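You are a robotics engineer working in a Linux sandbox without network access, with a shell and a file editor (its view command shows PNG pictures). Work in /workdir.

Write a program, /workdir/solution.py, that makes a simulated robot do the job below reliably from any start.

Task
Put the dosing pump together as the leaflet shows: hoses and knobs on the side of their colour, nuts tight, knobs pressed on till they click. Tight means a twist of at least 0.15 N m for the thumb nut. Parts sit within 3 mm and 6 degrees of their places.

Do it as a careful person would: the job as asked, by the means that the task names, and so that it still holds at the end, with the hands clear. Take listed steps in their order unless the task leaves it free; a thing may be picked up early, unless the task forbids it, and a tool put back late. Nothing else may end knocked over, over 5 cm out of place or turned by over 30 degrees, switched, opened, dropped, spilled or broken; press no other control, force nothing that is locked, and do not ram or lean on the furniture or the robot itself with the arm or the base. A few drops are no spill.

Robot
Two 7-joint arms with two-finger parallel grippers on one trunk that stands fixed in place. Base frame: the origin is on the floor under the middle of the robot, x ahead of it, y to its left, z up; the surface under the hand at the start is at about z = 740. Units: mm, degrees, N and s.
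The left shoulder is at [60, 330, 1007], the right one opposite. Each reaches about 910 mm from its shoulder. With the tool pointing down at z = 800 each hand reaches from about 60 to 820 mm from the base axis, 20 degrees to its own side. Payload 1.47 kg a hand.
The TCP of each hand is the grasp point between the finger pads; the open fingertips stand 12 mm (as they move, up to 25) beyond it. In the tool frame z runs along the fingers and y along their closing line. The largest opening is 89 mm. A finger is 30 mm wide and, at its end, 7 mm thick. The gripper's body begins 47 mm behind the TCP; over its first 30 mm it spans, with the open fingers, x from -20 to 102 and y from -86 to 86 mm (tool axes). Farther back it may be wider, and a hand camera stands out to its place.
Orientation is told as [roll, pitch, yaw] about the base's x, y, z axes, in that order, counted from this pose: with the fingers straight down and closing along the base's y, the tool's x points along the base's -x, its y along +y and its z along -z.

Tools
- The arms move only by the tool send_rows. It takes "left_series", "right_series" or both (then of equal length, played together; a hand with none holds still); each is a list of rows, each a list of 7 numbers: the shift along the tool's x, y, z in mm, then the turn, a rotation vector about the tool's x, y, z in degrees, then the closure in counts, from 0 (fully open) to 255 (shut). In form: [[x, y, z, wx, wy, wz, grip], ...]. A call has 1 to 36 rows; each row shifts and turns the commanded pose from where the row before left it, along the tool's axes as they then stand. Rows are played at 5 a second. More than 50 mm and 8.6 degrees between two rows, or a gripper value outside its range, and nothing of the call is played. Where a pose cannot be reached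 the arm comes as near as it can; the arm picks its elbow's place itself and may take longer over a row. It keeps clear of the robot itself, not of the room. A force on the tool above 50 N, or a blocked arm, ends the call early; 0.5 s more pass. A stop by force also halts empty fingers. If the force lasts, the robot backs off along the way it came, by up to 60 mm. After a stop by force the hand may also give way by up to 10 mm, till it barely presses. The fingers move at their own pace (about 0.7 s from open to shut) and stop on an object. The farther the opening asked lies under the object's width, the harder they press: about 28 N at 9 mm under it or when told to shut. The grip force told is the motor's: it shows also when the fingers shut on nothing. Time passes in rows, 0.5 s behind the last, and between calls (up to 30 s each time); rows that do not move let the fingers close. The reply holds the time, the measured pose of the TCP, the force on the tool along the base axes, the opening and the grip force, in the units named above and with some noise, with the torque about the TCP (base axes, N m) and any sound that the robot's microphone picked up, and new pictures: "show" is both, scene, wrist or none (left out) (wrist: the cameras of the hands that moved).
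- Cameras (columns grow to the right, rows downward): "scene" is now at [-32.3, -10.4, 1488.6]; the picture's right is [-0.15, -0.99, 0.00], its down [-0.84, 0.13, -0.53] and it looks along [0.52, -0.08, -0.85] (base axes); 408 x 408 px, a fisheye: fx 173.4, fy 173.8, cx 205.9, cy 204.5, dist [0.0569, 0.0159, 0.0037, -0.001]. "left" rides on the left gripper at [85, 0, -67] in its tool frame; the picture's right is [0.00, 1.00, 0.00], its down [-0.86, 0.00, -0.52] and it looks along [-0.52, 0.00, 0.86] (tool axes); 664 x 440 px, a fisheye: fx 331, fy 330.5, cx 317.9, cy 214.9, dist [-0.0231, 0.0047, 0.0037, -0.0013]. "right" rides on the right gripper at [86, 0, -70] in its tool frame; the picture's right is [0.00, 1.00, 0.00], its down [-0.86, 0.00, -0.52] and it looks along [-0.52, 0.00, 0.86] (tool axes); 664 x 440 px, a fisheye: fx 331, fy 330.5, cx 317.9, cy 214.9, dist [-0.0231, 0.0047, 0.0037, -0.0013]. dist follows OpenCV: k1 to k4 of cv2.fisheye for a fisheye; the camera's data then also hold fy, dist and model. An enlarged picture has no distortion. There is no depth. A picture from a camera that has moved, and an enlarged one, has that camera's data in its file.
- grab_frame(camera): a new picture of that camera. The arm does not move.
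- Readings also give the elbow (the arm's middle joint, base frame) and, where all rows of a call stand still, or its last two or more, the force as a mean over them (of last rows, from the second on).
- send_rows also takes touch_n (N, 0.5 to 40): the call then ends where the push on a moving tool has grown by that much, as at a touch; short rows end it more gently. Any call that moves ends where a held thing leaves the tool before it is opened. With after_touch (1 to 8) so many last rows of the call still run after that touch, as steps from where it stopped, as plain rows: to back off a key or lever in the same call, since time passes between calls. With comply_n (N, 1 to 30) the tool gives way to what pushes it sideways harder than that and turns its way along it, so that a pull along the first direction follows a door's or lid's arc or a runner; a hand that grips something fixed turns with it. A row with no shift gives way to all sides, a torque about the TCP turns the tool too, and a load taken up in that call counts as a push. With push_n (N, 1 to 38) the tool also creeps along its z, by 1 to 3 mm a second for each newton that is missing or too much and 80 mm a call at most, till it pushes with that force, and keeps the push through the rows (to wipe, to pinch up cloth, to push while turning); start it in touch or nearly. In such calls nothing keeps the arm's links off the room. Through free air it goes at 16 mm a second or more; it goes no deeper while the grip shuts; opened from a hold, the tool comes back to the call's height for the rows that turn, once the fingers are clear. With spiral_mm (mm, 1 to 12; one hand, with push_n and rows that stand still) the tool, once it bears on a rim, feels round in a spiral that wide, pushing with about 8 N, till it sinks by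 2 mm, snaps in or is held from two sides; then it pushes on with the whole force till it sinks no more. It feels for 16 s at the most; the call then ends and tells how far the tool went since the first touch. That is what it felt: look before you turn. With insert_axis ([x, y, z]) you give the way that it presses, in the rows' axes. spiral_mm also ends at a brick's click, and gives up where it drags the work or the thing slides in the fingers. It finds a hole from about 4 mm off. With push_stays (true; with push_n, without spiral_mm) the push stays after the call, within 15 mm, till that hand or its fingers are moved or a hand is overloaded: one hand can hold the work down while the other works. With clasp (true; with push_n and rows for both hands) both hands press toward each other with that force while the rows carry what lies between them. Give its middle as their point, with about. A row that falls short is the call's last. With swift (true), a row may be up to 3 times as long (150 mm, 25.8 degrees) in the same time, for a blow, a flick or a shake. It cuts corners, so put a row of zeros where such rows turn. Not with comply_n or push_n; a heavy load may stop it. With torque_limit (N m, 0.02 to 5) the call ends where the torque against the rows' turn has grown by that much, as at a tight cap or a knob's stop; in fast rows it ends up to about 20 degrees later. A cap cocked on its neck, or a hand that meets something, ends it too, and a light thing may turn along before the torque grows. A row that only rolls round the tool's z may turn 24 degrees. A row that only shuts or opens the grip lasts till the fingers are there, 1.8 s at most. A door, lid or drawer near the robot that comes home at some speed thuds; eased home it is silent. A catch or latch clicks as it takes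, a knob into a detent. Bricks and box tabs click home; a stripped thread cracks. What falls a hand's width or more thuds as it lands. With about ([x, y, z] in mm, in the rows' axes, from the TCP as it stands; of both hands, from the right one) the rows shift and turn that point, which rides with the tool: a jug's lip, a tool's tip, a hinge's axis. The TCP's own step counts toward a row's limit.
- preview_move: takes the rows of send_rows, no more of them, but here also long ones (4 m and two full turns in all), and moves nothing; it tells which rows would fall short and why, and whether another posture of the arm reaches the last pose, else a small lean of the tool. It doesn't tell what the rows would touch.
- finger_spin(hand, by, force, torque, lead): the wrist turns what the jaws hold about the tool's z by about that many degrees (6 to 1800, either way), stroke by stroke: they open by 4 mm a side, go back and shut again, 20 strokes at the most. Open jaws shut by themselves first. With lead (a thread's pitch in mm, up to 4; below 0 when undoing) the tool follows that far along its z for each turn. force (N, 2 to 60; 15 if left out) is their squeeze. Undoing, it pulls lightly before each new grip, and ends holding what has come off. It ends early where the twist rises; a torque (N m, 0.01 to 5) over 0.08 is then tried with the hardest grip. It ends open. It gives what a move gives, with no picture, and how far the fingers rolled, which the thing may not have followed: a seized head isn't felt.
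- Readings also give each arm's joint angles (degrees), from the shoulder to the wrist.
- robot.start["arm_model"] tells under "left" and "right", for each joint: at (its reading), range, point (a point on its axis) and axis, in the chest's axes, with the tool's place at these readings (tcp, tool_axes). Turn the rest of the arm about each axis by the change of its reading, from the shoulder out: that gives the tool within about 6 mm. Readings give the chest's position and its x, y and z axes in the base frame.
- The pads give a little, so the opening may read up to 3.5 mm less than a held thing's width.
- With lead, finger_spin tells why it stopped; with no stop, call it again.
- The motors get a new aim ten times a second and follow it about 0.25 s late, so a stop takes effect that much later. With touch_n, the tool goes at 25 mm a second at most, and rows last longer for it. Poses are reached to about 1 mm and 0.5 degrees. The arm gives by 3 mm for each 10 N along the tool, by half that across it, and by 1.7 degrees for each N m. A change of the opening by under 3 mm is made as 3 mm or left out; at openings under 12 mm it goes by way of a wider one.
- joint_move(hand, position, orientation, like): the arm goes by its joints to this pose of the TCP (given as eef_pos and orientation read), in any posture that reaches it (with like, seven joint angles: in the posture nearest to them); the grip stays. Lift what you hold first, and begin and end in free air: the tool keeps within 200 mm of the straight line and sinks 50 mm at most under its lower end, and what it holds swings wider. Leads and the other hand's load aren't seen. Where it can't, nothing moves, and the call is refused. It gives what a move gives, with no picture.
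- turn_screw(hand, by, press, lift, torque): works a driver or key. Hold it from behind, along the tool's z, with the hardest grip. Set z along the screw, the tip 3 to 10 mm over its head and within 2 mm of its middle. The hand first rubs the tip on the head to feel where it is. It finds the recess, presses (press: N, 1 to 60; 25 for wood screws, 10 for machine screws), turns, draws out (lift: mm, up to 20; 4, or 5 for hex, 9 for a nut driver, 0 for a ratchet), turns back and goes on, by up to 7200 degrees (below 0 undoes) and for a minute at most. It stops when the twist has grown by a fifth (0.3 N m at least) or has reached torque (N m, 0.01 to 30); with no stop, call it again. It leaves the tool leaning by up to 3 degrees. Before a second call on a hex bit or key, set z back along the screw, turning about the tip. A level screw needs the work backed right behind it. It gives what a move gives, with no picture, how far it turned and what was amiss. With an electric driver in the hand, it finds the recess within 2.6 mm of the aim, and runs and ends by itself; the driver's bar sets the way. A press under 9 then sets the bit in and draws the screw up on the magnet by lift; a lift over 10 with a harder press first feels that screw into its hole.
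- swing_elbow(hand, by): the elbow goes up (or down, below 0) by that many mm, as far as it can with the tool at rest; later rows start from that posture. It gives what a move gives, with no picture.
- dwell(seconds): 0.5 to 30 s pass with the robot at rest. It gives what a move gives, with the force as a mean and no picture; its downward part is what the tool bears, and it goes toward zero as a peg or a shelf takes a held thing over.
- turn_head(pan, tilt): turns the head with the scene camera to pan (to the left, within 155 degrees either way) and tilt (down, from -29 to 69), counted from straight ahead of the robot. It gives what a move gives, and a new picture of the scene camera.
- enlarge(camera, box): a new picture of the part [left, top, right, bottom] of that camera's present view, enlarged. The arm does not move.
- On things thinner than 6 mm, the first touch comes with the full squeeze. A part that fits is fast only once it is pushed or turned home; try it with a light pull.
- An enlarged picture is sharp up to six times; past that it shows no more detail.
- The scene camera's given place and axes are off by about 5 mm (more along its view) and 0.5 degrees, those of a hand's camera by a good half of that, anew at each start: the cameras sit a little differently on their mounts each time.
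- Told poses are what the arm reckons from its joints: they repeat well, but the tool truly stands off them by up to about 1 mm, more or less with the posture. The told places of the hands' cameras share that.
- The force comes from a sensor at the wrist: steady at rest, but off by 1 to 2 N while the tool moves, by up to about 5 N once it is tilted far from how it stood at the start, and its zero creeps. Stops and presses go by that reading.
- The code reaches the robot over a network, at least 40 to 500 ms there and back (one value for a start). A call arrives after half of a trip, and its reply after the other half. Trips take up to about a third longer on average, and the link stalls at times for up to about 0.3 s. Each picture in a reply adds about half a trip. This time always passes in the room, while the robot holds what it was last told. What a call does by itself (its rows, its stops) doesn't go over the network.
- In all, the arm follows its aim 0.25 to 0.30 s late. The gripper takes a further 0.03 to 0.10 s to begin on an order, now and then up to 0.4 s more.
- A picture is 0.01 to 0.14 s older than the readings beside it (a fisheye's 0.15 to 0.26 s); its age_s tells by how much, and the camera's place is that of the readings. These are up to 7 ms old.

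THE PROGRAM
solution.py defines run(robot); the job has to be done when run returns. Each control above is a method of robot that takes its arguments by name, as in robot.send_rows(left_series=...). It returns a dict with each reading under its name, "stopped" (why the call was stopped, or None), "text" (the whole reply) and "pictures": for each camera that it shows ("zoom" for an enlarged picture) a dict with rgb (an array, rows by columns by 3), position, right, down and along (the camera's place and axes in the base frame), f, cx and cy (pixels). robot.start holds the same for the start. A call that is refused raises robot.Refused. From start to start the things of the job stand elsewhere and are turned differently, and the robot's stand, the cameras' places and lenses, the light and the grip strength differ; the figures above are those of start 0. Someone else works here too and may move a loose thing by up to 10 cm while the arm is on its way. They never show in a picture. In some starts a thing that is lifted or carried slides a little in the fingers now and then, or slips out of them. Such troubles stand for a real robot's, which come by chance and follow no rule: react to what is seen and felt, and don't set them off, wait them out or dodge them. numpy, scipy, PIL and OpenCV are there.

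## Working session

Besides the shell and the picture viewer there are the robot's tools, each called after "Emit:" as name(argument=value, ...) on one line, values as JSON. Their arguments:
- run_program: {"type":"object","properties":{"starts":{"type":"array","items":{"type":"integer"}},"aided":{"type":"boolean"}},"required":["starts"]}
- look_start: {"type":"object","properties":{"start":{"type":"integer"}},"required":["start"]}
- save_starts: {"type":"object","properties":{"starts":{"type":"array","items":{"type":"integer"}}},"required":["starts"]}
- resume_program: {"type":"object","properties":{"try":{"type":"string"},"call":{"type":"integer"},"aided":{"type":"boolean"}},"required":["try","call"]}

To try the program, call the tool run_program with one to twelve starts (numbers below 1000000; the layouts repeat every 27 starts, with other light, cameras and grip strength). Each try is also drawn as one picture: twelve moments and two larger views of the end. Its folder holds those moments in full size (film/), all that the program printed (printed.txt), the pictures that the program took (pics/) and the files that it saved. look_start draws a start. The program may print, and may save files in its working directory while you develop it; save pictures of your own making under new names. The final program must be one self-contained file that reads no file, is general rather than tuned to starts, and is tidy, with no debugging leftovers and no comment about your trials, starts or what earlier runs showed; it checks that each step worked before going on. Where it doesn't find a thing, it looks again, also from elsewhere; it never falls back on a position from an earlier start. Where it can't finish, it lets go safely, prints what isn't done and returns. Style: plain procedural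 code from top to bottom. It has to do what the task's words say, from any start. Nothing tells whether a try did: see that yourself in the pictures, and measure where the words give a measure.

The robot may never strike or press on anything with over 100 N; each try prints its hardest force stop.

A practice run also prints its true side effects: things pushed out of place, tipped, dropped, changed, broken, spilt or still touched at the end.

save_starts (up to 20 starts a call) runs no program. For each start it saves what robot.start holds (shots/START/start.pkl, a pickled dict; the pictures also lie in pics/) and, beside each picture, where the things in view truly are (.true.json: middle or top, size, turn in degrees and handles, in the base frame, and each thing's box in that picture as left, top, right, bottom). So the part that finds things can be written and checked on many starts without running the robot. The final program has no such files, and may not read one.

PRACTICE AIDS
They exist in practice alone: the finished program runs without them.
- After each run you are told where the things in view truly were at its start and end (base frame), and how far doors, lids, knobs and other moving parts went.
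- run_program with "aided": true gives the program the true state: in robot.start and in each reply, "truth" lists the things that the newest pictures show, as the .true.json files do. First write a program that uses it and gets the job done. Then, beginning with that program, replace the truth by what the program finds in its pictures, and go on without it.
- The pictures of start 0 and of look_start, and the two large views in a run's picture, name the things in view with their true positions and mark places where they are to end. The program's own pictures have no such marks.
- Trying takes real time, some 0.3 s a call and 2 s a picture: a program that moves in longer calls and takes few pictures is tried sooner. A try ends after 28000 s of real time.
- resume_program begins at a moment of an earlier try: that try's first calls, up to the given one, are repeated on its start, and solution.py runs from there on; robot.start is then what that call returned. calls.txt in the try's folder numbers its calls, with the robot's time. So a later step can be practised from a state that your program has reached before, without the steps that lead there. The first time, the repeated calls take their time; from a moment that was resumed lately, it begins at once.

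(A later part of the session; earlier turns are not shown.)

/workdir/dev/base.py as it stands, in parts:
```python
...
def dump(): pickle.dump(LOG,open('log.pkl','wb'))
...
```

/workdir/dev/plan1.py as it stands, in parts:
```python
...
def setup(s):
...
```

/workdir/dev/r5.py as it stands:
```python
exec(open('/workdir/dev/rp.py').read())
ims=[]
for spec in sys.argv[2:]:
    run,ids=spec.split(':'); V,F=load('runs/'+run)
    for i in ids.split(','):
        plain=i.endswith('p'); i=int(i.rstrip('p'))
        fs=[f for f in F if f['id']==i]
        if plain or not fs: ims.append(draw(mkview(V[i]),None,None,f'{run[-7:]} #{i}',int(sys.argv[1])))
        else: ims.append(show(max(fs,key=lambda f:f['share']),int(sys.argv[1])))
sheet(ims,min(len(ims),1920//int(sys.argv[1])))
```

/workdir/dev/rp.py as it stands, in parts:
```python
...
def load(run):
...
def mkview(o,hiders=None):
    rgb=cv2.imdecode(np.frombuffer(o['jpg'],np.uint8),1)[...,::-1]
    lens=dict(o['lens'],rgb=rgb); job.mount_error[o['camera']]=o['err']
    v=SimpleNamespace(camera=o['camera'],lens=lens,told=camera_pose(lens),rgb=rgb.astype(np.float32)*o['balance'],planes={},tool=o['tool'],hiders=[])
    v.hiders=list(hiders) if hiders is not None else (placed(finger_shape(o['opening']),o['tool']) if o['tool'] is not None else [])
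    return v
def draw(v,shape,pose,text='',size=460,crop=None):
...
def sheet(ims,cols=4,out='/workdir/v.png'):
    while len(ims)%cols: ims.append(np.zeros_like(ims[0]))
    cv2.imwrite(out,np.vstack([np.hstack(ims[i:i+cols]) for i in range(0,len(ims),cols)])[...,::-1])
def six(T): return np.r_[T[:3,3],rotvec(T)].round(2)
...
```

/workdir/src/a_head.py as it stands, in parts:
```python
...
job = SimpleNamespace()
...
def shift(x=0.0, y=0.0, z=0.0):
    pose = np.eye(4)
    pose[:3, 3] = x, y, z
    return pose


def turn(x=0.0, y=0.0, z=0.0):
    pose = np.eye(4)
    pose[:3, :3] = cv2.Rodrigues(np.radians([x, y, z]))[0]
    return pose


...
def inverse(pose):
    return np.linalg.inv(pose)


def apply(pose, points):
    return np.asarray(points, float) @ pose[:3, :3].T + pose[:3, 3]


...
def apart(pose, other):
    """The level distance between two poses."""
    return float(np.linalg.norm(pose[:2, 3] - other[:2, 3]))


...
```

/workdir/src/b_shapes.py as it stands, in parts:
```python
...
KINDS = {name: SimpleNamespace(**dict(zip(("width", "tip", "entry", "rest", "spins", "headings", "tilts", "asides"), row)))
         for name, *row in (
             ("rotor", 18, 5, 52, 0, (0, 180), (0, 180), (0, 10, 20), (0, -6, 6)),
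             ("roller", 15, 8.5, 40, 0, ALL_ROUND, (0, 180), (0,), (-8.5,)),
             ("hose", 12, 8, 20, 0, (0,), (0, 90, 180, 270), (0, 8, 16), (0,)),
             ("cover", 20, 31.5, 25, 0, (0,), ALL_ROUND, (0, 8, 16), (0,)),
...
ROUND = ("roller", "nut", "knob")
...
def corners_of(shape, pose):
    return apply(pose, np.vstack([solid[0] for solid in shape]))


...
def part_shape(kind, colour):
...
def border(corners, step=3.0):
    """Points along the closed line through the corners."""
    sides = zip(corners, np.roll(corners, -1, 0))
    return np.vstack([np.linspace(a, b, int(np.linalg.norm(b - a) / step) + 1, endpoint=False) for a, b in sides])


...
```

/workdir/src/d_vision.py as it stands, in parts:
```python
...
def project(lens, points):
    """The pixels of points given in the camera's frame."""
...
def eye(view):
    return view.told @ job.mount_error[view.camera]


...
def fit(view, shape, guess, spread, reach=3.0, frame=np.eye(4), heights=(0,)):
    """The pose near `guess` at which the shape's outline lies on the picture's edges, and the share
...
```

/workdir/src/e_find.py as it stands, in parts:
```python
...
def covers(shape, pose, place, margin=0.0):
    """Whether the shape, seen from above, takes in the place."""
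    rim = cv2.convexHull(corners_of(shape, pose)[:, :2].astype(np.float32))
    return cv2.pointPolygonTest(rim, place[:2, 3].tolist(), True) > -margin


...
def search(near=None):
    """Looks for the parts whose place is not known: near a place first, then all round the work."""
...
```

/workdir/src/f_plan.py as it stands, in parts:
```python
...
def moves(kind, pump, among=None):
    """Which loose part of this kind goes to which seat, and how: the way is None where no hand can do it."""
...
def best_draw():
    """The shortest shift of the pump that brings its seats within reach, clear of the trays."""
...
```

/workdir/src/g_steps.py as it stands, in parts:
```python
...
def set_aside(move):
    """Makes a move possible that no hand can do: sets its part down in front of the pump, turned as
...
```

```bash
cd /workdir; cat > dev/st.py <<'E'
import re,sys,glob,collections,numpy as np
S=collections.defaultdict(list)
for d in sys.argv[1:]:
  for run in sorted(glob.glob(f'runs/{d}*')):
    ev=[]
    for l in open(run+'/log.txt'):
        m=re.match(r'\[(\d+)\|(\d+)\] (loose|held|seated|pump)( \w+)?.* ([\d.]+)$',l.strip())
        if m:
            k=m[3]+(m[4] or '')
            if m[3]=='loose': k+=' '+l.split()[3]
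            S[k].append((float(m[5]),run[-3:].strip('t'),int(m[2])))
        if re.search('LOST|blocked|REFUSED|aside|put down|drawn',l): ev.append(l.strip())
    t=open(run+'/log.txt').read()
    print(run,'spirals',t.count('] spiral'),'installs',t.count('== install'),'last',t.strip().split('\n')[-1][:12],ev[:6])
for k in sorted(S):
    v=sorted(S[k]); print(f'{k:18s} n={len(v):3d} med={v[len(v)//2][0]:.2f}',' '.join(f'{a}@{b}#{c}' for a,b,c in v[:6]))
E
python dev/st.py 017
```

```text
runs/017_start81 spirals 1 installs 15 last [1004|457] p ['[294|181] LOST roller [ 545. -215.  744.]']
runs/017_start85 spirals 1 installs 14 last [902|445] pr []
runs/017_start86 spirals 0 installs 15 last [1118|455] p ['[199|102] LOST roller [494. 294. 744.]']
runs/017_start87 spirals 1 installs 15 last [927|464] pr ['[218|137] LOST roller [ 545. -364.  744.]']
runs/017_start90 spirals 1 installs 15 last [907|456] pr ['[221|155] LOST roller [ 595. -365.  744.]']
runs/017_start91 spirals 1 installs 14 last [1024|446] p []
runs/017_start92 spirals 3 installs 15 last [1054|457] p ['[530|313] LOST nut [493. 270. 744.]']
runs/017_start94 spirals 2 installs 24 last [924|484] fo ['[862|421] LOST knob [532. 334. 744.]', '[868|427] LOST knob [532. 334. 744.]', '[875|433] LOST knob [530. 335. 744.]', '[881|439] LOST knob [532. 334. 744.]', '[886|445] LOST knob [532. 334. 744.]', '[892|451] LOST knob [532. 334. 744.]']
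held cover         n= 32 med=0.84 0.63@85#262 0.77@81#306 0.78@85#294 0.78@91#290 0.78@92#262 0.8@81#274
held hose          n= 32 med=0.88 0.71@90#252 0.73@92#214 0.74@90#225 0.74@94#214 0.75@85#214 0.76@94#241
held knob          n= 30 med=0.84 0.49@94#400 0.67@92#412 0.71@87#414 0.72@86#436 0.72@94#395 0.73@81#412
held nut           n= 32 med=0.81 0.69@94#356 0.75@92#326 0.76@90#326 0.77@85#355 0.77@87#375 0.78@81#368
held roller        n= 64 med=0.85 0.44@90#136 0.48@81#136 0.56@94#188 0.57@94#162 0.6@94#109 0.61@86#146
held rotor         n= 33 med=0.85 0.65@94#83 0.7@94#57 0.72@81#84 0.73@86#57 0.73@86#84 0.76@91#57
loose cover 1.5    n= 16 med=0.95 0.57@85#286 0.9@86#297 0.93@87#306 0.93@90#270 0.93@92#259 0.94@81#271
loose cover 5      n= 16 med=0.93 0.89@87#303 0.89@90#267 0.9@86#294 0.91@90#294 0.92@86#267 0.92@91#257
loose hose 1.5     n= 16 med=0.96 0.88@90#244 0.94@87#253 0.95@81#245 0.95@86#244 0.95@87#226 0.95@92#233
loose hose 5       n= 16 med=0.99 0.98@90#214 0.98@91#231 0.98@94#203 0.99@81#215 0.99@81#242 0.99@85#203
loose knob 1.5     n= 15 med=0.80 0.73@90#402 0.74@85#422 0.76@85#391 0.77@90#434 0.77@91#393 0.78@86#433
loose knob 5       n= 26 med=0.76 0.25@94#445 0.28@94#427 0.29@94#475 0.3@94#421 0.3@94#433 0.3@94#439
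loose nut 1.5      n= 17 med=0.88 0.01@92#313 0.8@94#353 0.83@90#363 0.83@91#353 0.83@92#364 0.85@87#372
loose nut 5        n= 17 med=0.77 0.65@90#320 0.65@94#350 0.68@85#349 0.71@87#369 0.73@92#361 0.74@90#360
loose roller 1.5   n= 36 med=0.99 0.0@86#102 0.0@87#137 0.18@81#181 0.26@90#155 0.92@94#180 0.93@90#102
loose roller 5     n= 36 med=1.00 0.91@94#177 0.92@94#151 0.94@90#99 0.94@90#125 0.95@94#98 0.96@85#151
loose rotor 1.5    n= 16 med=0.95 0.87@91#76 0.89@90#49 0.89@90#76 0.92@86#49 0.93@86#76 0.95@81#49
loose rotor 5      n= 16 med=0.95 0.88@90#46 0.89@90#73 0.9@91#73 0.93@81#46 0.93@86#46 0.93@92#72
pump               n=240 med=0.82 0.3@87#68 0.64@87#451 0.64@91#385 0.65@87#420 0.67@90#332 0.67@91#362
seated cover       n= 16 med=0.85 0.75@90#289 0.77@94#279 0.79@85#305 0.8@92#278 0.84@81#318 0.84@91#279
seated hose        n= 16 med=1.00 0.82@94#253 0.92@86#236 0.95@90#236 0.97@91#226 0.98@85#225 0.98@86#263
seated knob        n= 15 med=0.81 0.78@85#410 0.78@91#412 0.79@85#442 0.79@86#421 0.79@90#453 0.8@81#454
seated nut         n= 32 med=0.72 0.59@81#357 0.59@90#395 0.62@91#373 0.64@94#385 0.66@87#364 0.67@85#344
seated roller      n= 32 med=0.99 0.67@90#147 0.7@94#199 0.71@86#157 0.76@91#200 0.93@85#146 0.95@81#147
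seated rotor       n= 16 med=0.82 0.63@90#95 0.7@90#68 0.73@92#68 0.77@86#95 0.79@87#104 0.8@86#68
```

```bash
cd /workdir; python dev/r5.py 470 017_start94:400,188 017_start90:136,147 017_start81:136,357 017_start85:286 017_start87:68; grep -n -B6 -A12 "|68\] pump" runs/017_start87/log.txt | cut -c1-220; grep -B3 -A8 "|286\] loose" runs/017_start85/log.txt | cut -c1-200
```

```text
25-[92|58] pump [-0.22 -0.08  0.08] [ 0.02 -0.04  0.02] 0.79
26-[94|60] lined [ 0.03 -0.24 56.  ]
27-[101|61] down [-0.46  0.46  4.2 ] [-0.3  0.   0.4]
28-[118|62]    > send_rows ['the right tool went since the first touch: [-3.3, -1.4, -0.2]']
29-[118|62] spiral [ 1.09 -3.01  4.2 ] [0.4 2.1 7.5]
30-[124|67] held rotor [-0.1 -0.1 -4. ] [-0.  0.] 0.85
31:[124|68] pump [ 1.46 -1.53  0.97] [-0.26  0.25 -0.01] 0.3
32:[124|68] pump [ 1.51 -4.16  0.14] [-0.01 -0.03  0.97] 0.79
33-[127|70] lined [ 0.89 -0.48 55.93]
34-[134|71] down [-0.09 -0.05 -0.07] [-0.5  0.   0.6]
35-[139|77] pump [-0.    0.02 -0.07] [-0.01 -0.07 -0.05] 0.82
36-[139|78] seated rotor 0 [ 0.2  0.2 -0.1] -0.1 0.82
37-[139|78] == install rotor blue right [ 516. -299.  744.] 0 [0. 0. 0.] 32 1.42
38-[146|82] loose rotor 5 [-0.71  1.25  0.  ] -0.1 0.95
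39-[149|85] loose rotor 1.5 [ 0.01 -0.07  0.  ] -0.1 0.95
40-[153|87] grip 18.0 27.4 [-0.2  0.   0.1] [ 0.3 -0.   0.4]
41-[153|88] held rotor [-0.1 -0.3  0. ] [ 0.1 -0. ] 0.88
42-[162|93] held rotor [ 0. -0. -0.] [-0. -0.] 0.88
43-[162|94] pump [ 0.24 -0.17  0.17] [ 0.1  -0.04 -0.04] 0.78
44-[164|96] lined [ 0.15  0.24 56.75]
[384|278] seated cover 0 [ 0.2 -0.8 -0.2] -0.0 0.9
[384|278] == install cover yellow left [628. 301. 744.] 0 [  0.   0. -20.] 34 1.04
[393|283] loose cover 5 [0.74 2.12 0.  ] 0.2 0.95
[396|286] loose cover 1.5 [-0.96 -0.07  0.  ] -0.0 0.57
[400|288] grip 19.7 28.0 [0.4 0.  0.3] [-0.3  0.1  0.7]
[400|289] held cover [0.4 0.8 0.4] [ 0.7 -0.1] 0.88
[409|294] held cover [-0.4  0.2  0.4] [-0.4 -1.2] 0.78
[409|295] pump [-1.17  0.73 -0.06] [-0.08 -0.07  0.21] 0.86
[412|297] lined [-0.48 -0.15 29.15]
[416|298] down [-1.2   0.1   0.75] [ 0.6 -0.6  0.6]
[421|304] pump [ 0.1   0.09 -0.03] [-0.18 -0.18 -0.02] 0.8
[421|305] seated cover 0 [0.3 0.3 0. ] -0.0 0.79
```

View /workdir/v.png

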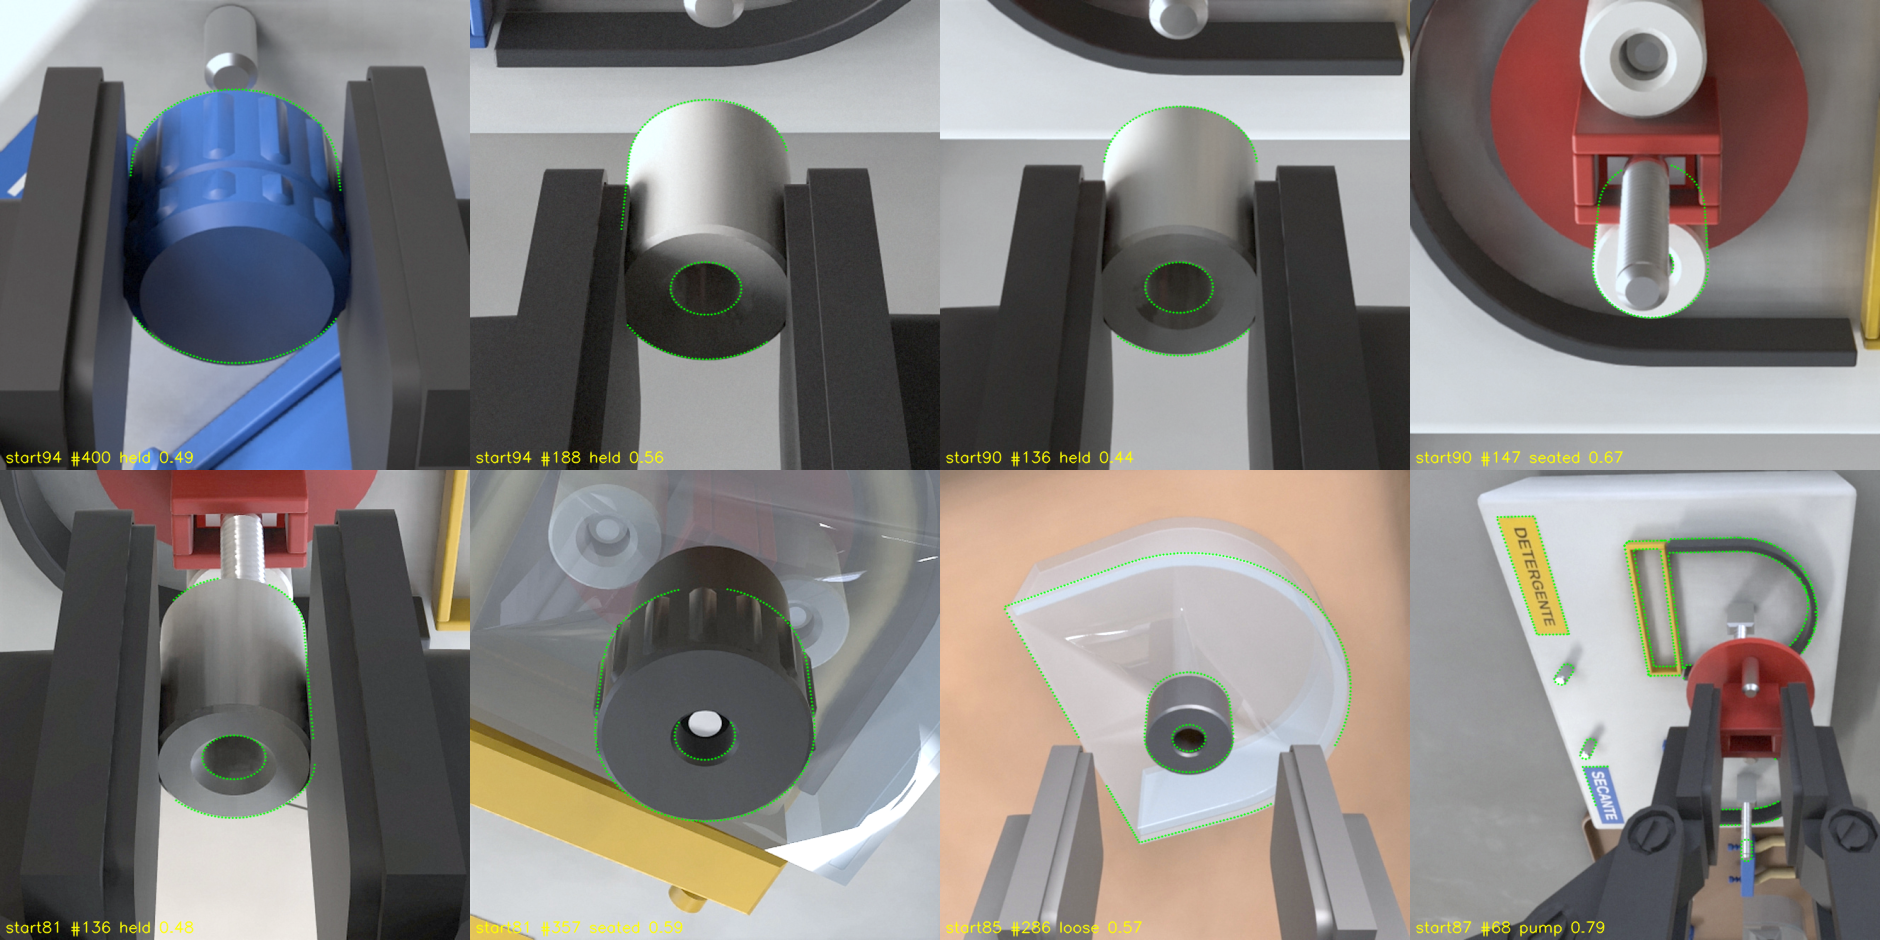

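```bash
cd /workdir; cat > dev/cache.py <<'E'
exec(open('/workdir/dev/rp.py').read())
# gathers the logged fits, one per view
out={}
for run in sorted(glob.glob('runs/01[5-9]_*')+glob.glob('runs/02*')):
    try: V,F=load(run)
    except FileNotFoundError: continue
    seen={}
    for f in F:
        if f['by'] in('sight_loose','sight_held','sight_seated','sight_pump'):
            if f['id'] not in seen: seen[f['id']]=dict(f,first=f['guess'])
            g=seen[f['id']]
            if f['share']>g['share']: g.update(pose=f['pose'],share=f['share'])
    for f in seen.values(): out.setdefault((f['by'],f['kind']),[]).append(f)
for k,v in out.items():
    pickle.dump(v,open(f'/tmp/c_{k[0]}_{k[1]}.pkl','wb')); print(k,len(v))
E
python dev/cache.py; ls -la /tmp/c_*.pkl | awk '{print $5/1e6,$9}'
```

```text
('sight_loose', 'rotor') 74
('sight_held', 'rotor') 49
('sight_pump', 'pump') 509
('sight_seated', 'rotor') 32
('sight_loose', 'roller') 146
('sight_held', 'roller') 102
('sight_seated', 'roller') 64
('sight_loose', 'hose') 86
('sight_held', 'hose') 74
('sight_seated', 'hose') 34
('sight_loose', 'cover') 60
('sight_held', 'cover') 46
('sight_seated', 'cover') 30
('sight_loose', 'nut') 70
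('sight_held', 'nut') 46
('sight_seated', 'nut') 60
('sight_loose', 'knob') 69
('sight_held', 'knob') 44
('sight_seated', 'knob') 29
7.8743 /tmp/c_sight_held_cover.pkl
13.6072 /tmp/c_sight_held_hose.pkl
6.68565 /tmp/c_sight_held_knob.pkl
7.05153 /tmp/c_sight_held_nut.pkl
15.6607 /tmp/c_sight_held_roller.pkl
8.027 /tmp/c_sight_held_rotor.pkl
9.20798 /tmp/c_sight_loose_cover.pkl
14.5157 /tmp/c_sight_loose_hose.pkl
10.5271 /tmp/c_sight_loose_knob.pkl
10.1207 /tmp/c_sight_loose_nut.pkl
21.2186 /tmp/c_sight_loose_roller.pkl
11.563 /tmp/c_sight_loose_rotor.pkl
121.974 /tmp/c_sight_pump_pump.pkl
5.20239 /tmp/c_sight_seated_cover.pkl
6.03529 /tmp/c_sight_seated_hose.pkl
4.54883 /tmp/c_sight_seated_knob.pkl
9.67102 /tmp/c_sight_seated_nut.pkl
10.5257 /tmp/c_sight_seated_roller.pkl
5.43834 /tmp/c_sight_seated_rotor.pkl
```

```bash
cd /workdir; cat > dev/y1.py <<'E'
exec(open('/workdir/dev/rp.py').read())
F=[f for f in pickle.load(open('/tmp/c_sight_loose_knob.pkl','rb')) if f['colour']=='yellow']
ims=[];seen=set()
for f in F:
    if f['run'] in seen: continue
    seen.add(f['run']); v=mkview(f['v'],f['hiders'])
    c=project(v.lens,apply(inverse(eye(v))@f['pose'],[0,0,9])).astype(int)
    r=110; raw=v.lens['rgb'][max(c[1]-r,0):c[1]+r,max(c[0]-r,0):c[0]+r]
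    ims.append(cv2.resize(raw,(235,235)))
    print(f['run'],f['v']['balance'].round(2),v.rgb[c[1],c[0]].round(),v.rgb[c[1],max(c[0]-100,0)].round(),round(f['share'],2))
sheet(ims,8)
E
python dev/y1.py
```

```text
runs/015_start56 [0.89 1.   1.06] [163. 136.  40.] [71. 56. 44.] 0.87
runs/015_start57 [0.92 1.   1.1 ] [219. 215.  85.] [128.  92.  68.] 0.76
runs/015_start61 [0.92 1.   1.11] [158. 128.  37.] [73. 57. 40.] 0.86
runs/015_start62 [0.93 1.   1.07] [219. 185.  51.] [101.  76.  59.] 0.84
runs/015_start66 [0.92 1.   1.13] [145. 117.  33.] [61. 48. 37.] 0.83
runs/015_start69 [0.96 1.   1.01] [207. 200.  76.] [118.  86.  64.] 0.76
runs/015_start79 [0.93 1.   1.11] [201. 162.  48.] [84. 64. 50.] 0.85
runs/017_start81 [0.97 1.   1.04] [171. 139.  41.] [79. 63. 51.] 0.85
runs/017_start85 [0.93 1.   1.1 ] [209. 194.  63.] [111.  78.  58.] 0.76
runs/017_start86 [0.96 1.   1.1 ] [168. 137.  40.] [77. 59. 44.] 0.86
runs/017_start87 [0.91 1.   1.07] [156. 129.  40.] [66. 54. 43.] 0.84
runs/017_start90 [0.9  1.   1.07] [223. 202.  59.] [108.  78.  57.] 0.77
runs/017_start91 [0.96 1.   1.02] [207. 171.  43.] [97. 70. 51.] 0.82
runs/017_start92 [1.   1.   1.04] [183. 150.  42.] [82. 63. 50.] 0.86
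runs/017_start94 [0.91 1.   1.06] [223. 189.  39.] [90. 64. 47.] 0.3
```

View /workdir/v.png

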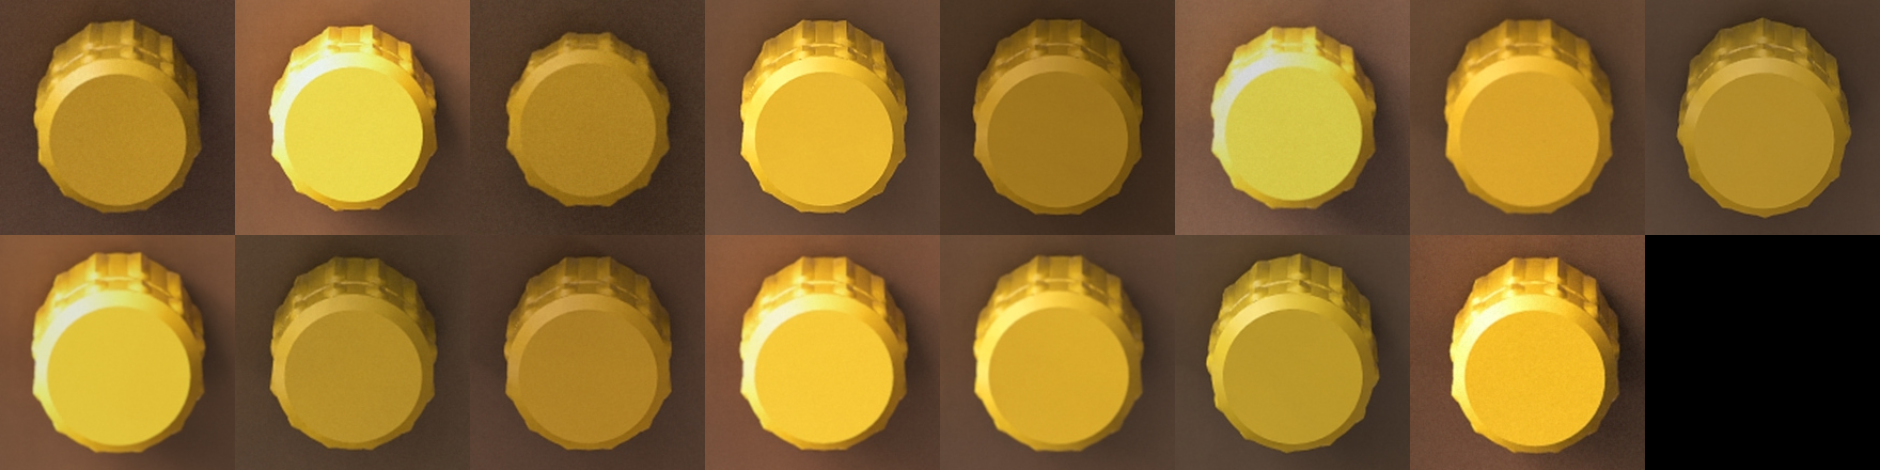

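```bash
cd /workdir; cat > dev/y2.py <<'E'
exec(open('/workdir/dev/rp.py').read())
base=colour_plane
def mk(fn):
    def cp(view,colour):
        if colour=='yellow' and colour not in view.planes:
            view.planes[colour]=fn(*cv2.split(cv2.GaussianBlur(view.rgb,(0,0),1.0)))
        return base(view,colour)
    return cp
P={'r-b':lambda r,g,b:r-b,'g-b':lambda r,g,b:g-b,'rg-.75b':lambda r,g,b:(r+g)/2-.75*b,'g-.7b':lambda r,g,b:g-.7*b,
   'sq':lambda r,g,b:14*np.sqrt(np.maximum(g-.8*b,1))}
rng=np.random.default_rng(0)
for by,kind in (('sight_loose','knob'),('sight_loose','hose'),('sight_held','knob'),('sight_seated','knob'),('sight_held','hose'),('sight_seated','hose')):
    F=[f for f in pickle.load(open(f'/tmp/c_{by}_{kind}.pkl','rb')) if f['colour']=='yellow' and '017' in f['run'] or (f['colour']=='yellow' and by=='sight_loose')]
    for name,fn in P.items():
        colour_plane=mk(fn); S=[]
        for f in F:
            v=mkview(f['v'],f['hiders']); sh=f['shape'] if '017' in f['run'] else part_shape(kind,'yellow')
            p,s=fit(v,sh,f['first'],f['spread'] if '017' in f['run'] else [f['reach']]*2+[0,0,0,4*(kind=='hose')],f['reach'],f['frame'],f.get('heights',(0,))); S.append(s)
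        print(by,kind,f'{name:8s}',len(S),np.sort(S)[:6].round(2),np.mean(S).round(3),flush=True)
E
time python dev/y2.py
```

```text
sight_loose knob r-b      39 [0.27 0.28 0.28 0.29 0.29 0.3 ] 0.67
sight_loose knob g-b      39 [0.26 0.28 0.28 0.28 0.29 0.29] 0.666
sight_loose knob rg-.75b  39 [0.25 0.25 0.26 0.26 0.27 0.27] 0.661
sight_loose knob g-.7b    39 [0.23 0.25 0.26 0.27 0.27 0.27] 0.609
sight_loose knob sq       39 [0.33 0.34 0.37 0.59 0.62 0.72] 0.745
sight_loose hose r-b      54 [0.15 0.16 0.17 0.21 0.25 0.27] 0.698
sight_loose hose g-b      54 [0.05 0.14 0.16 0.18 0.18 0.25] 0.691
sight_loose hose rg-.75b  54 [0.09 0.15 0.17 0.26 0.27 0.27] 0.699
sight_loose hose g-.7b    54 [0.06 0.11 0.15 0.18 0.21 0.22] 0.69
sight_loose hose sq       54 [0.08 0.16 0.18 0.2  0.26 0.28] 0.7
sight_held knob r-b      14 [0.78 0.81 0.83 0.83 0.83 0.84] 0.87
sight_held knob g-b      14 [0.82 0.83 0.85 0.85 0.86 0.86] 0.882
sight_held knob rg-.75b  14 [0.65 0.67 0.75 0.76 0.77 0.77] 0.781
sight_held knob g-.7b    14 [0.25 0.27 0.45 0.45 0.49 0.59] 0.642
sight_held knob sq       14 [0.76 0.78 0.81 0.81 0.83 0.84] 0.847
sight_seated knob r-b      7 [0.78 0.79 0.79 0.8  0.81 0.81] 0.798
sight_seated knob g-b      7 [0.78 0.8  0.8  0.8  0.8  0.81] 0.801
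sight_seated knob rg-.75b  7 [0.79 0.79 0.79 0.81 0.81 0.81] 0.802
sight_seated knob g-.7b    7 [0.79 0.79 0.81 0.81 0.83 0.84] 0.818
sight_seated knob sq       7 [0.78 0.79 0.79 0.79 0.8  0.8 ] 0.793
sight_held hose r-b      16 [0.72 0.73 0.73 0.76 0.78 0.8 ] 0.849
sight_held hose g-b      16 [0.71 0.73 0.73 0.75 0.78 0.81] 0.851
sight_held hose rg-.75b  16 [0.68 0.72 0.72 0.75 0.78 0.79] 0.844
sight_held hose g-.7b    16 [0.68 0.7  0.72 0.72 0.77 0.78] 0.837
sight_held hose sq       16 [0.69 0.73 0.74 0.75 0.78 0.78] 0.847
sight_seated hose r-b      8 [0.97 0.98 0.98 1.   1.   1.  ] 0.992
sight_seated hose g-b      8 [0.84 0.97 0.98 0.98 0.98 1.  ] 0.969
sight_seated hose rg-.75b  8 [0.79 0.82 0.85 0.9  0.92 0.98] 0.908
sight_seated hose g-.7b    8 [0.71 0.76 0.84 0.85 0.89 0.95] 0.864
sight_seated hose sq       8 [0.79 0.82 0.9  0.92 0.93 1.  ] 0.921
real	1m2.876s
user	1m1.158s
sys	0m1.912s
```

```bash
cd /workdir; cat > dev/y3.py <<'E'
exec(open('/workdir/dev/rp.py').read())
f=[f for f in pickle.load(open('/tmp/c_sight_loose_knob.pkl','rb')) if '94' in f['run'] and f['id']==421][0]
v=mkview(f['v'],f['hiders']); ims=[]
_m=match_edges
def match_edges(view,shape,pose,reach):
    m=_m(view,shape,pose,reach); im=draw(view,shape,pose,size=view.rgb.shape[0])
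    for e in m[2]:
        if np.isfinite(e).all(): cv2.circle(im,tuple((e*16).astype(int)),20,(255,0,0),-1,cv2.LINE_AA,4)
    h=im.shape[0]//2; ims.append(cv2.resize(im[h-160:h+160,h-160:h+160],(380,380))); print(reach,six(inverse(f['first'])@pose))
    return m
print(fit(v,f['shape'],f['first'],f['spread'],f['reach'])[1], v.rgb.shape)
pl=colour_plane(v,'yellow'); h=pl.shape[0]//2
ims.append(cv2.resize(np.dstack([np.clip(pl,0,255).astype(np.uint8)]*3)[h-160:h+160,h-160:h+160],(380,380)))
sheet(ims,3)
E
python dev/y3.py
```

```text
5 [0. 0. 0. 0. 0. 0.]
3.0 [-2.58 -1.31  0.    0.    0.    0.  ]
1.5 [-3.43 -1.8   0.    0.    0.    0.  ]
0.75 [-4.03 -2.05  0.    0.    0.    0.  ]
0 [-4.16 -2.04  0.    0.    0.    0.  ]
0.3211009174311927 (664, 664, 3)
```

View /workdir/v.png

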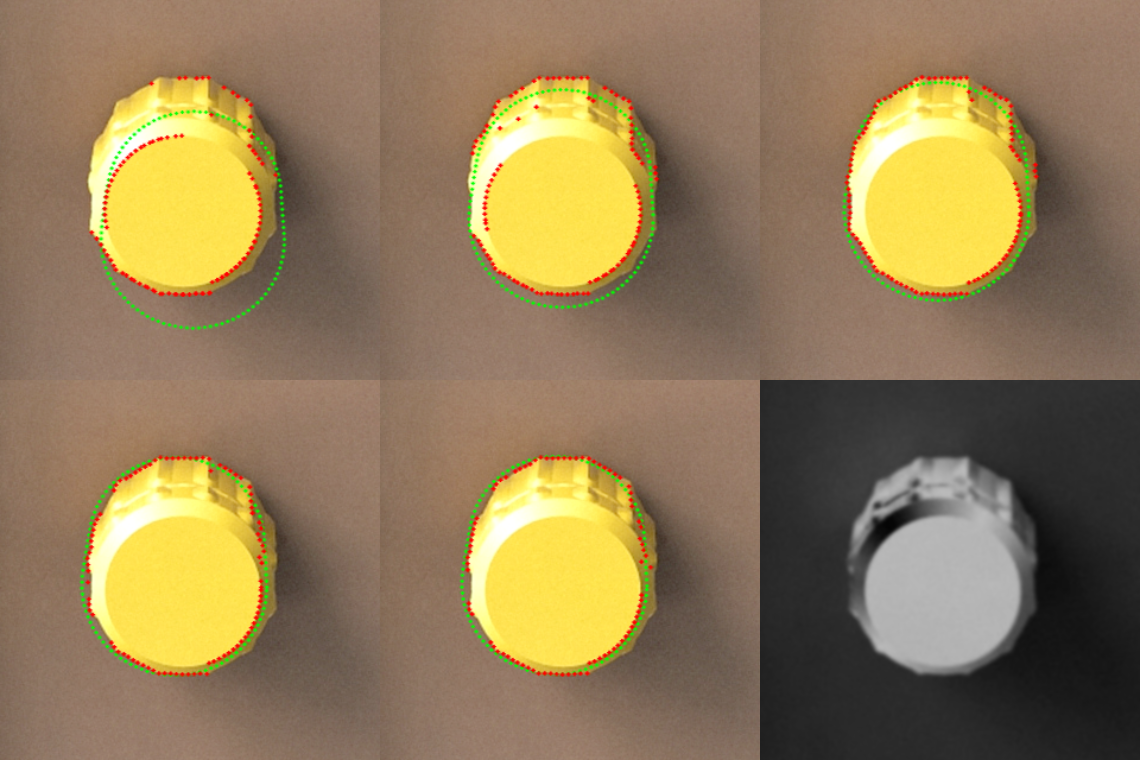

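```bash
cd /workdir; cat > dev/y4.py <<'E'
exec(open('/workdir/dev/rp.py').read())
rng=np.random.default_rng(int(sys.argv[2]))
def polish(view,shape,guess,spread,reach):
    pose,share=fit(view,shape,guess,spread,reach); first=share
    if share<0.75:
        tries=[fit(view,shape,pose@turn(z=a)@shift(1.0)@turn(z=-a),spread,0.6) for a in range(0,360,60)]
        pose,share=max([(pose,share)]+tries,key=lambda t:t[1])
    return pose,share,first
for kind in sys.argv[1].split(','):
    F=pickle.load(open(f'/tmp/c_sight_loose_{kind}.pkl','rb')); R=[]
    for f in F:
        v=mkview(f['v'],f['hiders']); sh=part_shape(kind,f['colour']); r=f['reach']
        if abs(f['first'][2,3]-744)>3: continue
        spread=[r,r,0,0,0,0 if kind in ROUND else 4]
        p0,s0,s00=polish(v,sh,f['first'],spread,r)
        a=rng.uniform(0,360); g=p0@turn(z=a)@shift(r*0.9)@turn(z=-a+(0 if kind in ROUND else rng.uniform(-1,1)*(5 if r>3 else 1)))
        p1,s1,s10=polish(v,sh,g,spread,r)
        R.append((s0,s00,s1,s10,apart(p0,p1),f['run'][-2:],f['id'],r))
    R.sort()
    print(kind,len(R)); print('  lowest',' '.join(f'{a:.2f}({b:.2f})@{n}#{i}' for a,b,_,_,_,n,i,r in R[:14]))
    G=sorted([x for x in R if x[0]>.45],key=lambda x:x[2]); print('  perturbed',' '.join(f'{c:.2f}({d:.2f},{e:.1f}mm)@{n}#{i}' for a,b,c,d,e,n,i,r in G[:8]),'max d',max(x[4] for x in G).__round__(2),flush=True)
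E
(python dev/y4.py knob,nut,roller 0 > /tmp/a.txt &  python dev/y4.py rotor,cover,hose 0 > /tmp/b.txt; wait); cat /tmp/a.txt /tmp/b.txt
```

```text
knob 69
  lowest 0.73(0.72)@90#402 0.74(0.73)@85#422 0.75(0.75)@69#431 0.76(0.76)@85#419 0.76(0.76)@85#388 0.76(0.76)@57#366 0.76(0.76)@87#408 0.76(0.76)@90#434 0.76(0.76)@85#391 0.77(0.77)@90#399 0.77(0.77)@57#399 0.77(0.77)@86#433 0.77(0.77)@62#410 0.77(0.77)@62#378
  perturbed 0.73(0.72,0.0mm)@90#402 0.74(0.74,0.0mm)@85#422 0.75(0.75,0.0mm)@87#408 0.75(0.75,0.0mm)@69#431 0.76(0.76,0.0mm)@85#388 0.76(0.76,0.0mm)@90#434 0.77(0.77,0.0mm)@85#419 0.77(0.77,0.0mm)@90#399 max d 0.07
nut 70
  lowest 0.04(0.03)@92#313 0.14(0.11)@69#359 0.65(0.65)@62#343 0.68(0.67)@57#295 0.68(0.68)@56#302 0.69(0.69)@90#320 0.69(0.67)@94#350 0.69(0.67)@85#349 0.69(0.69)@87#369 0.70(0.69)@69#366 0.72(0.72)@92#361 0.73(0.69)@69#356 0.75(0.75)@90#360 0.75(0.75)@79#167
  perturbed 0.65(0.65,0.0mm)@62#343 0.68(0.66,0.0mm)@57#295 0.68(0.68,0.0mm)@56#302 0.69(0.69,0.0mm)@90#320 0.69(0.67,0.0mm)@94#350 0.69(0.67,0.0mm)@85#349 0.69(0.69,0.0mm)@87#369 0.70(0.70,0.0mm)@69#366 max d 0.01
roller 146
  lowest 0.00(0.00)@87#137 0.04(0.03)@86#102 0.21(0.21)@81#181 0.26(0.23)@90#155 0.91(0.91)@94#177 0.92(0.92)@94#180 0.92(0.92)@57#95 0.92(0.92)@57#119 0.92(0.92)@94#151 0.92(0.92)@57#98 0.93(0.93)@55#121 0.93(0.93)@55#124 0.93(0.93)@55#98 0.93(0.93)@94#154
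  perturbed 0.91(0.91,0.0mm)@94#177 0.92(0.92,0.0mm)@94#180 0.92(0.92,0.0mm)@57#95 0.92(0.92,0.0mm)@57#119 0.92(0.92,0.0mm)@94#151 0.92(0.92,0.0mm)@57#98 0.93(0.93,0.0mm)@55#121 0.93(0.93,0.0mm)@55#124 max d 0.0
rotor 74
  lowest 0.14(0.10)@66#81 0.31(0.27)@56#49 0.86(0.86)@57#71 0.87(0.87)@91#76 0.88(0.88)@57#74 0.88(0.88)@66#116 0.88(0.88)@69#74 0.88(0.88)@90#73 0.89(0.89)@55#74 0.89(0.89)@90#49 0.89(0.89)@90#76 0.89(0.89)@90#46 0.90(0.90)@91#73 0.91(0.91)@56#59
  perturbed 0.87(0.87,0.0mm)@57#71 0.87(0.87,0.0mm)@91#76 0.88(0.88,0.0mm)@57#74 0.88(0.88,0.0mm)@66#116 0.88(0.88,0.0mm)@69#74 0.88(0.88,0.0mm)@90#73 0.89(0.89,0.0mm)@55#74 0.89(0.89,0.0mm)@90#49 max d 0.0
cover 60
  lowest 0.86(0.86)@56#281 0.88(0.88)@56#253 0.89(0.89)@87#303 0.89(0.89)@86#294 0.89(0.89)@90#267 0.90(0.90)@90#294 0.90(0.90)@86#297 0.90(0.90)@79#286 0.90(0.90)@56#278 0.91(0.91)@69#296 0.91(0.91)@66#309 0.91(0.91)@86#267 0.91(0.91)@62#283 0.92(0.92)@91#257
  perturbed 0.86(0.86,0.0mm)@56#281 0.88(0.88,0.0mm)@56#253 0.89(0.89,0.0mm)@87#303 0.89(0.89,0.0mm)@86#294 0.89(0.89,0.0mm)@90#267 0.90(0.90,0.0mm)@90#294 0.90(0.90,0.0mm)@86#297 0.90(0.90,0.0mm)@56#278 max d 0.0
hose 64
  lowest 0.37(0.33)@69#224 0.87(0.87)@90#244 0.94(0.94)@56#232 0.94(0.94)@55#237 0.94(0.94)@55#263 0.94(0.94)@92#233 0.95(0.95)@87#253 0.95(0.95)@87#226 0.95(0.95)@86#244 0.95(0.95)@81#245 0.95(0.95)@66#238 0.95(0.95)@56#206 0.95(0.95)@62#210 0.95(0.95)@61#254
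  perturbed 0.87(0.87,0.0mm)@90#244 0.94(0.94,0.0mm)@56#232 0.94(0.94,0.0mm)@55#237 0.94(0.94,0.0mm)@55#263 0.94(0.94,0.0mm)@92#233 0.95(0.95,0.0mm)@87#253 0.95(0.95,0.0mm)@87#226 0.95(0.95,0.0mm)@86#244 max d 0.01
```

```bash
cd /workdir; for r in runs/01[0-7]_*; do [ -f $r/log.txt ] && grep -m1 -A2 "LOST" $r/log.txt | grep -v "   >" | cut -c1-110 | tr '\n' ' ' | sed "s|^|${r#runs/} |;s|$|\n|"; done; cat dev/plan1.py; grep -l "left the\|slipped\|leaves" runs/*/log.txt; grep -h "left the\|slipped\|leaves" runs/*/log.txt | head
```

```text
015_start55 [828|407] LOST hose [512. -47. 800.] [836|412] found hose yellow [502. -45. 792.] -6 [0.93] [836|412] == install hose yellow left [502. -45. 792.] 0 [  0.   0. 180.] 26 0.2 
015_start56 [84|49] LOST rotor [ 566. -299.  744.] [90|53] found rotor None [ 609. -331.  744.] 90 [0.99] [90|53] == install rotor blue right [ 609. -331.  744.] 180 [  0.   0. 180.] 32 3.76 
015_start66 [141|81] LOST rotor [ 668. -309.  744.] [147|85] found rotor None [ 707. -309.  744.] 90 [0.92] [147|85] == install rotor blue right [ 707. -309.  744.] 180 [0. 0. 0.] 32 1.47 
015_start69 [746|359] LOST nut [ 552. -332.  744.] [751|363] found nut None [ 607. -284.  744.] 0 [1.0] [751|363] == install nut yellow right [ 607. -284.  744.] 340 [  -0.   -0. -160.] 38 0.03 
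017_start81 [294|181] LOST roller [ 545. -215.  744.] [299|185] found roller None [ 480. -159.  744.] 0 [1.0] [299|185] == install roller blue left [ 480. -159.  744.] 180 [0. 0. 0.] 29 1.72 
017_start86 [199|102] LOST roller [494. 294. 744.] [205|106] found roller None [562. 350. 744.] 0 [1.0] [205|106] == install roller yellow left [543. 291. 744.] 180 [0. 0. 0.] 29 0.09 
017_start87 [218|137] LOST roller [ 545. -364.  744.] [222|141] found roller None [ 538. -271.  744.] 0 [1.0] [222|141] == install roller blue right [495. 189. 744.] 240 [0. 0. 0.] 29 1.18 
017_start90 [221|155] LOST roller [ 595. -365.  744.] [226|159] found roller None [ 625. -275.  744.] 0 [1.0, 0.65] [226|159] == install roller blue right [ 625. -275.  744.] 120 [0. 0. 0.] 29 0.93 
017_start92 [530|313] LOST nut [493. 270. 744.] [535|317] found nut None [542. 216. 744.] 0 [1.0] [535|317] == install nut yellow left [542. 216. 744.] 200 [  0.   0. -40.] 38 0.02 
017_start94 [862|421] LOST knob [532. 334. 744.] [865|424] found knob yellow [532. 334. 744.] 0 [0.7] [865|424] == install knob yellow left [532. 334. 744.] 180 [0. 0. 0.] 36 0.03 
import sys; sys.path.insert(0,'/workdir/dev')
import glob,pickle,time
from lay import things
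for f in sorted(glob.glob('/workdir/src/[a-y]_*.py')): exec(compile(open(f).read(),f,'exec'))
np.set_printoptions(suppress=True,linewidth=200)
job.tr=np.eye(4)
def setup(s):
    begin(SimpleNamespace(start=pickle.load(open(f'/workdir/shots/{s}/start.pkl','rb'))))
    for t in things(s):
        n=t['name']; T=shift(*t['centre'][:2],TRAY)@turn(z=t['yaw'])
        if n=='dosing pump': job.pump=shift(*t['centre'])@turn(z=t['yaw'])
        if 'cover' in n: job.trays.append(shift(*t['centre'][:2],TRAY)@turn(z=t['yaw'])@shift(55*(1 if t['centre'][1]>0 else -1),-55))
        if 'brown' in n: job.tr=T
        for k in KINDS:
            if k in n and ('pump' in n or 'thumb' in n or 'speed' in n):
                c=n.split()[0] if k in('hose','knob') else None
                sh=part_shape(k,c)
                job.loose.append(SimpleNamespace(kind=k,colour=c,shape=sh,tops=tops(sh),pose=T@shift(y={'hose':-27,'cover':-5}.get(k,0)),seat=None))
if __name__=='__main__':
  for s in range(int(sys.argv[1]),27,2):
    setup(s); t0=time.time()
    if len(job.loose)!=14 or len(job.trays)!=2: print(s,'incomplete',len(job.loose),len(job.trays)); 
    d=best_draw(); t1=time.time()
    if d[:3,3].any(): job.pump=shift(*d[:3,3]*(1+4/apart(d,np.eye(4))))@job.pump
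    o=f'{s:2d} z{job.pump[2,3]:.0f} {min(apart(job.tr,t) for t in job.trays):.0f} draw {d[:2,3].round()} {t1-t0:.0f}s '
    for k in KINDS:
        o+=k[:3]+':'+','.join((f'{m.way.hand[0]}{m.cost:.0f}'+(f't{np.degrees(np.arccos(-m.way.grip[2,2])):.0f}' if m.way.grip[2,2]>-.999 else '')+('E' if m.way.width>60 else '')) if m.way else 'XX' for m in moves(k,job.pump))+' '
    print(o,f'{time.time()-t1:.0f}s',flush=True)
runs/015_start66/log.txt
[98|52]    > send_rows ['stopped in row 28 (right hand): the held thing left the tool; the commanded pose is now the measured one']
```

```bash
cd /workdir; cat > dev/plan2.py <<'E'
exec(open('/workdir/dev/plan1.py').read().split("if __name__")[0])
def note(*a): pass
class Done(Exception): pass
def pick(part,way): raise Done(part.kind)
rng=np.random.default_rng(1)
order=list(KINDS); tot={}
def rim(p,pose): return border(np.c_[cv2.convexHull(corners_of(p.shape,pose)[:,:2].astype(np.float32))[:,0].astype(float),np.zeros(len(cv2.convexHull(corners_of(p.shape,pose)[:,:2].astype(np.float32))))])
for s in range(int(sys.argv[1]),27,2):
    setup(s)
    if len(job.loose)!=14 or len(job.trays)!=2: print(s,'incomplete'); continue
    job.tried=[]
    d=best_draw()
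    if d[:3,3].any(): job.pump=shift(*d[:3,3]*(1+4/apart(d,np.eye(4))))@job.pump
    ALL=list(job.loose); out=[]
    for k in order:
        job.loose=[p for p in ALL if order.index(p.kind)>=order.index(k)]
        for n in range(6):
            p=rng.choice([p for p in job.loose if p.kind==k]); old=p.pose
            others=np.vstack([rim(q,q.pose) for q in job.loose if q is not p])
            for _ in range(200):
                a=rng.uniform(0,360); new=turn(z=a)@shift(rng.uniform(20,100))@turn(z=-a)@old
                r=rim(p,new)
                if any(np.abs(apply(inverse(t),r)[:,:2]/[124,114]).max()<1 for t in job.trays) and np.linalg.norm(r[:,None]-others,axis=2).min()>8 and not any(covers(q.shape,q.pose,new) or covers(p.shape,new,q.pose) for q in job.loose if q is not p): break
            else: continue
            p.pose=new; ms=moves(k,job.pump,3); t=tot.setdefault(k,[0,0,0]); t[0]+=1
            bad=[m for m in ms if m.way is None]
            if bad:
                t[1]+=1
                try: set_aside(bad[0])
                except Done as e: out.append(f'{k}@{new[:2,3].round()} aside {e}')
                except Trouble: t[2]+=1; out.append(f'{k}@{new[:2,3].round()} STUCK')
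            p.pose=old
    print(s,out,flush=True)
print(tot)
E
(timeout 560 python dev/plan2.py 0 > /tmp/a.txt 2>&1 & timeout 560 python dev/plan2.py 1 > /tmp/b.txt 2>&1; wait); cat /tmp/a.txt /tmp/b.txt; for r in 015_start56 015_start66; do grep "found rotor" runs/$r/log.txt; done; grep -h "hose" runs/015_start69/log.txt | head -12
```

```text
0 []
2 []
4 []
6 []
8 ['roller@[687. 155.] aside roller', 'roller@[594. 169.] aside roller']
10 []
12 []
14 []
16 []
18 ['nut@[627. 372.] aside knob']
20 []
22 ['nut@[ 536. -334.] aside knob']
24 ['roller@[ 578. -355.] aside nut', 'nut@[523. 408.] aside knob', 'nut@[ 549. -403.] aside knob']
26 ['roller@[ 480. -390.] aside nut', 'nut@[ 483. -484.] aside knob']
{'rotor': [84, 0, 0], 'roller': [84, 4, 0], 'hose': [84, 0, 0], 'cover': [84, 0, 0], 'nut': [84, 5, 0], 'knob': [84, 0, 0]}
1 []
3 []
5 []
7 []
9 []
11 []
13 ['roller@[477. 213.] aside roller']
15 []
17 []
19 []
21 []
23 []
25 ['roller@[ 622. -289.] aside nut']
{'rotor': [78, 0, 0], 'roller': [78, 2, 0], 'hose': [78, 0, 0], 'cover': [78, 0, 0], 'nut': [78, 0, 0], 'knob': [78, 0, 0]}
[70|43] found rotor None [ 566. -300.  744.] 90 [1.01, 1.05]
[70|43] found rotor None [579. 115. 744.] 90 [1.01]
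[90|53] found rotor None [ 609. -331.  744.] 90 [0.99]
[72|43] found rotor None [666. 121. 744.] 90 [1.09, 0.97]
[72|43] found rotor None [ 669. -310.  744.] 90 [0.97]
[147|85] found rotor None [ 707. -309.  744.] 90 [0.92]
[71|43] found hose yellow [653. 240. 744.] -90 [1.01]
[71|43] found hose blue [ 654. -226.  744.] -90 [1.0]
[331|191] == install hose blue right [ 654. -226.  744.] 0 [-25.   0. 178.] 26 5.12
[338|195] loose hose 5 [-1.16 -2.2   0.  ] 2.7 0.82
[341|198] loose hose 1.5 [1.94 0.64 0.  ] -0.0 0.88
[354|205] held hose ([0.5, -0.1, -0.5], [-1.4, -0.0], 0.9) ([-1.9, -0.1, 2.5], [2.6, -0.0], 0.86) ([2.6, 0.0, 8.1], [6.5, -0.0], 0.46) ([2.5, 0.2, -4.9], [-0.3, -0.0], 0.77)
[376|216] seated hose 0 ([1.5, 0.4, -0.2], [-0.1, 0.0, -0.0], 0.93) ([-0.2, 0.4, -3.1], [-0.2, 0.1, 0.2], 0.68) ([-0.8, 0.4, 1.1], [-0.2, -0.0, -0.1], 0.85)
[376|216] == install hose yellow left [653. 240. 744.] 0 [  0.   0. 180.] 26 1.06
[386|221] loose hose 5 [-1.95  0.5   0.  ] -0.2 0.8
[390|224] loose hose 1.5 [0.01 0.49 0.  ] -0.0 0.66
[403|231] held hose ([0.4, 0.6, -0.1], [0.5, 0.0], 0.21) ([0.4, 0.1, 4.9], [0.3, -0.0], 0.15) ([-0.2, 0.2, 6.9], [1.3, 0.0], 0.45) ([0.3, 0.5, -3.0], [0.5, 0.0], 0.2)
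[423|242] seated hose 0 ([1.2, 1.5, 3.1], [-0.7, 0.1, 2.3], 0.91) ([-0.3, -0.7, 1.9], [0.1, -0.1, -2.7], 0.31) ([0.5, 0.6, 6.6], [0.1, 0.0, -5.0], 0.22)
```

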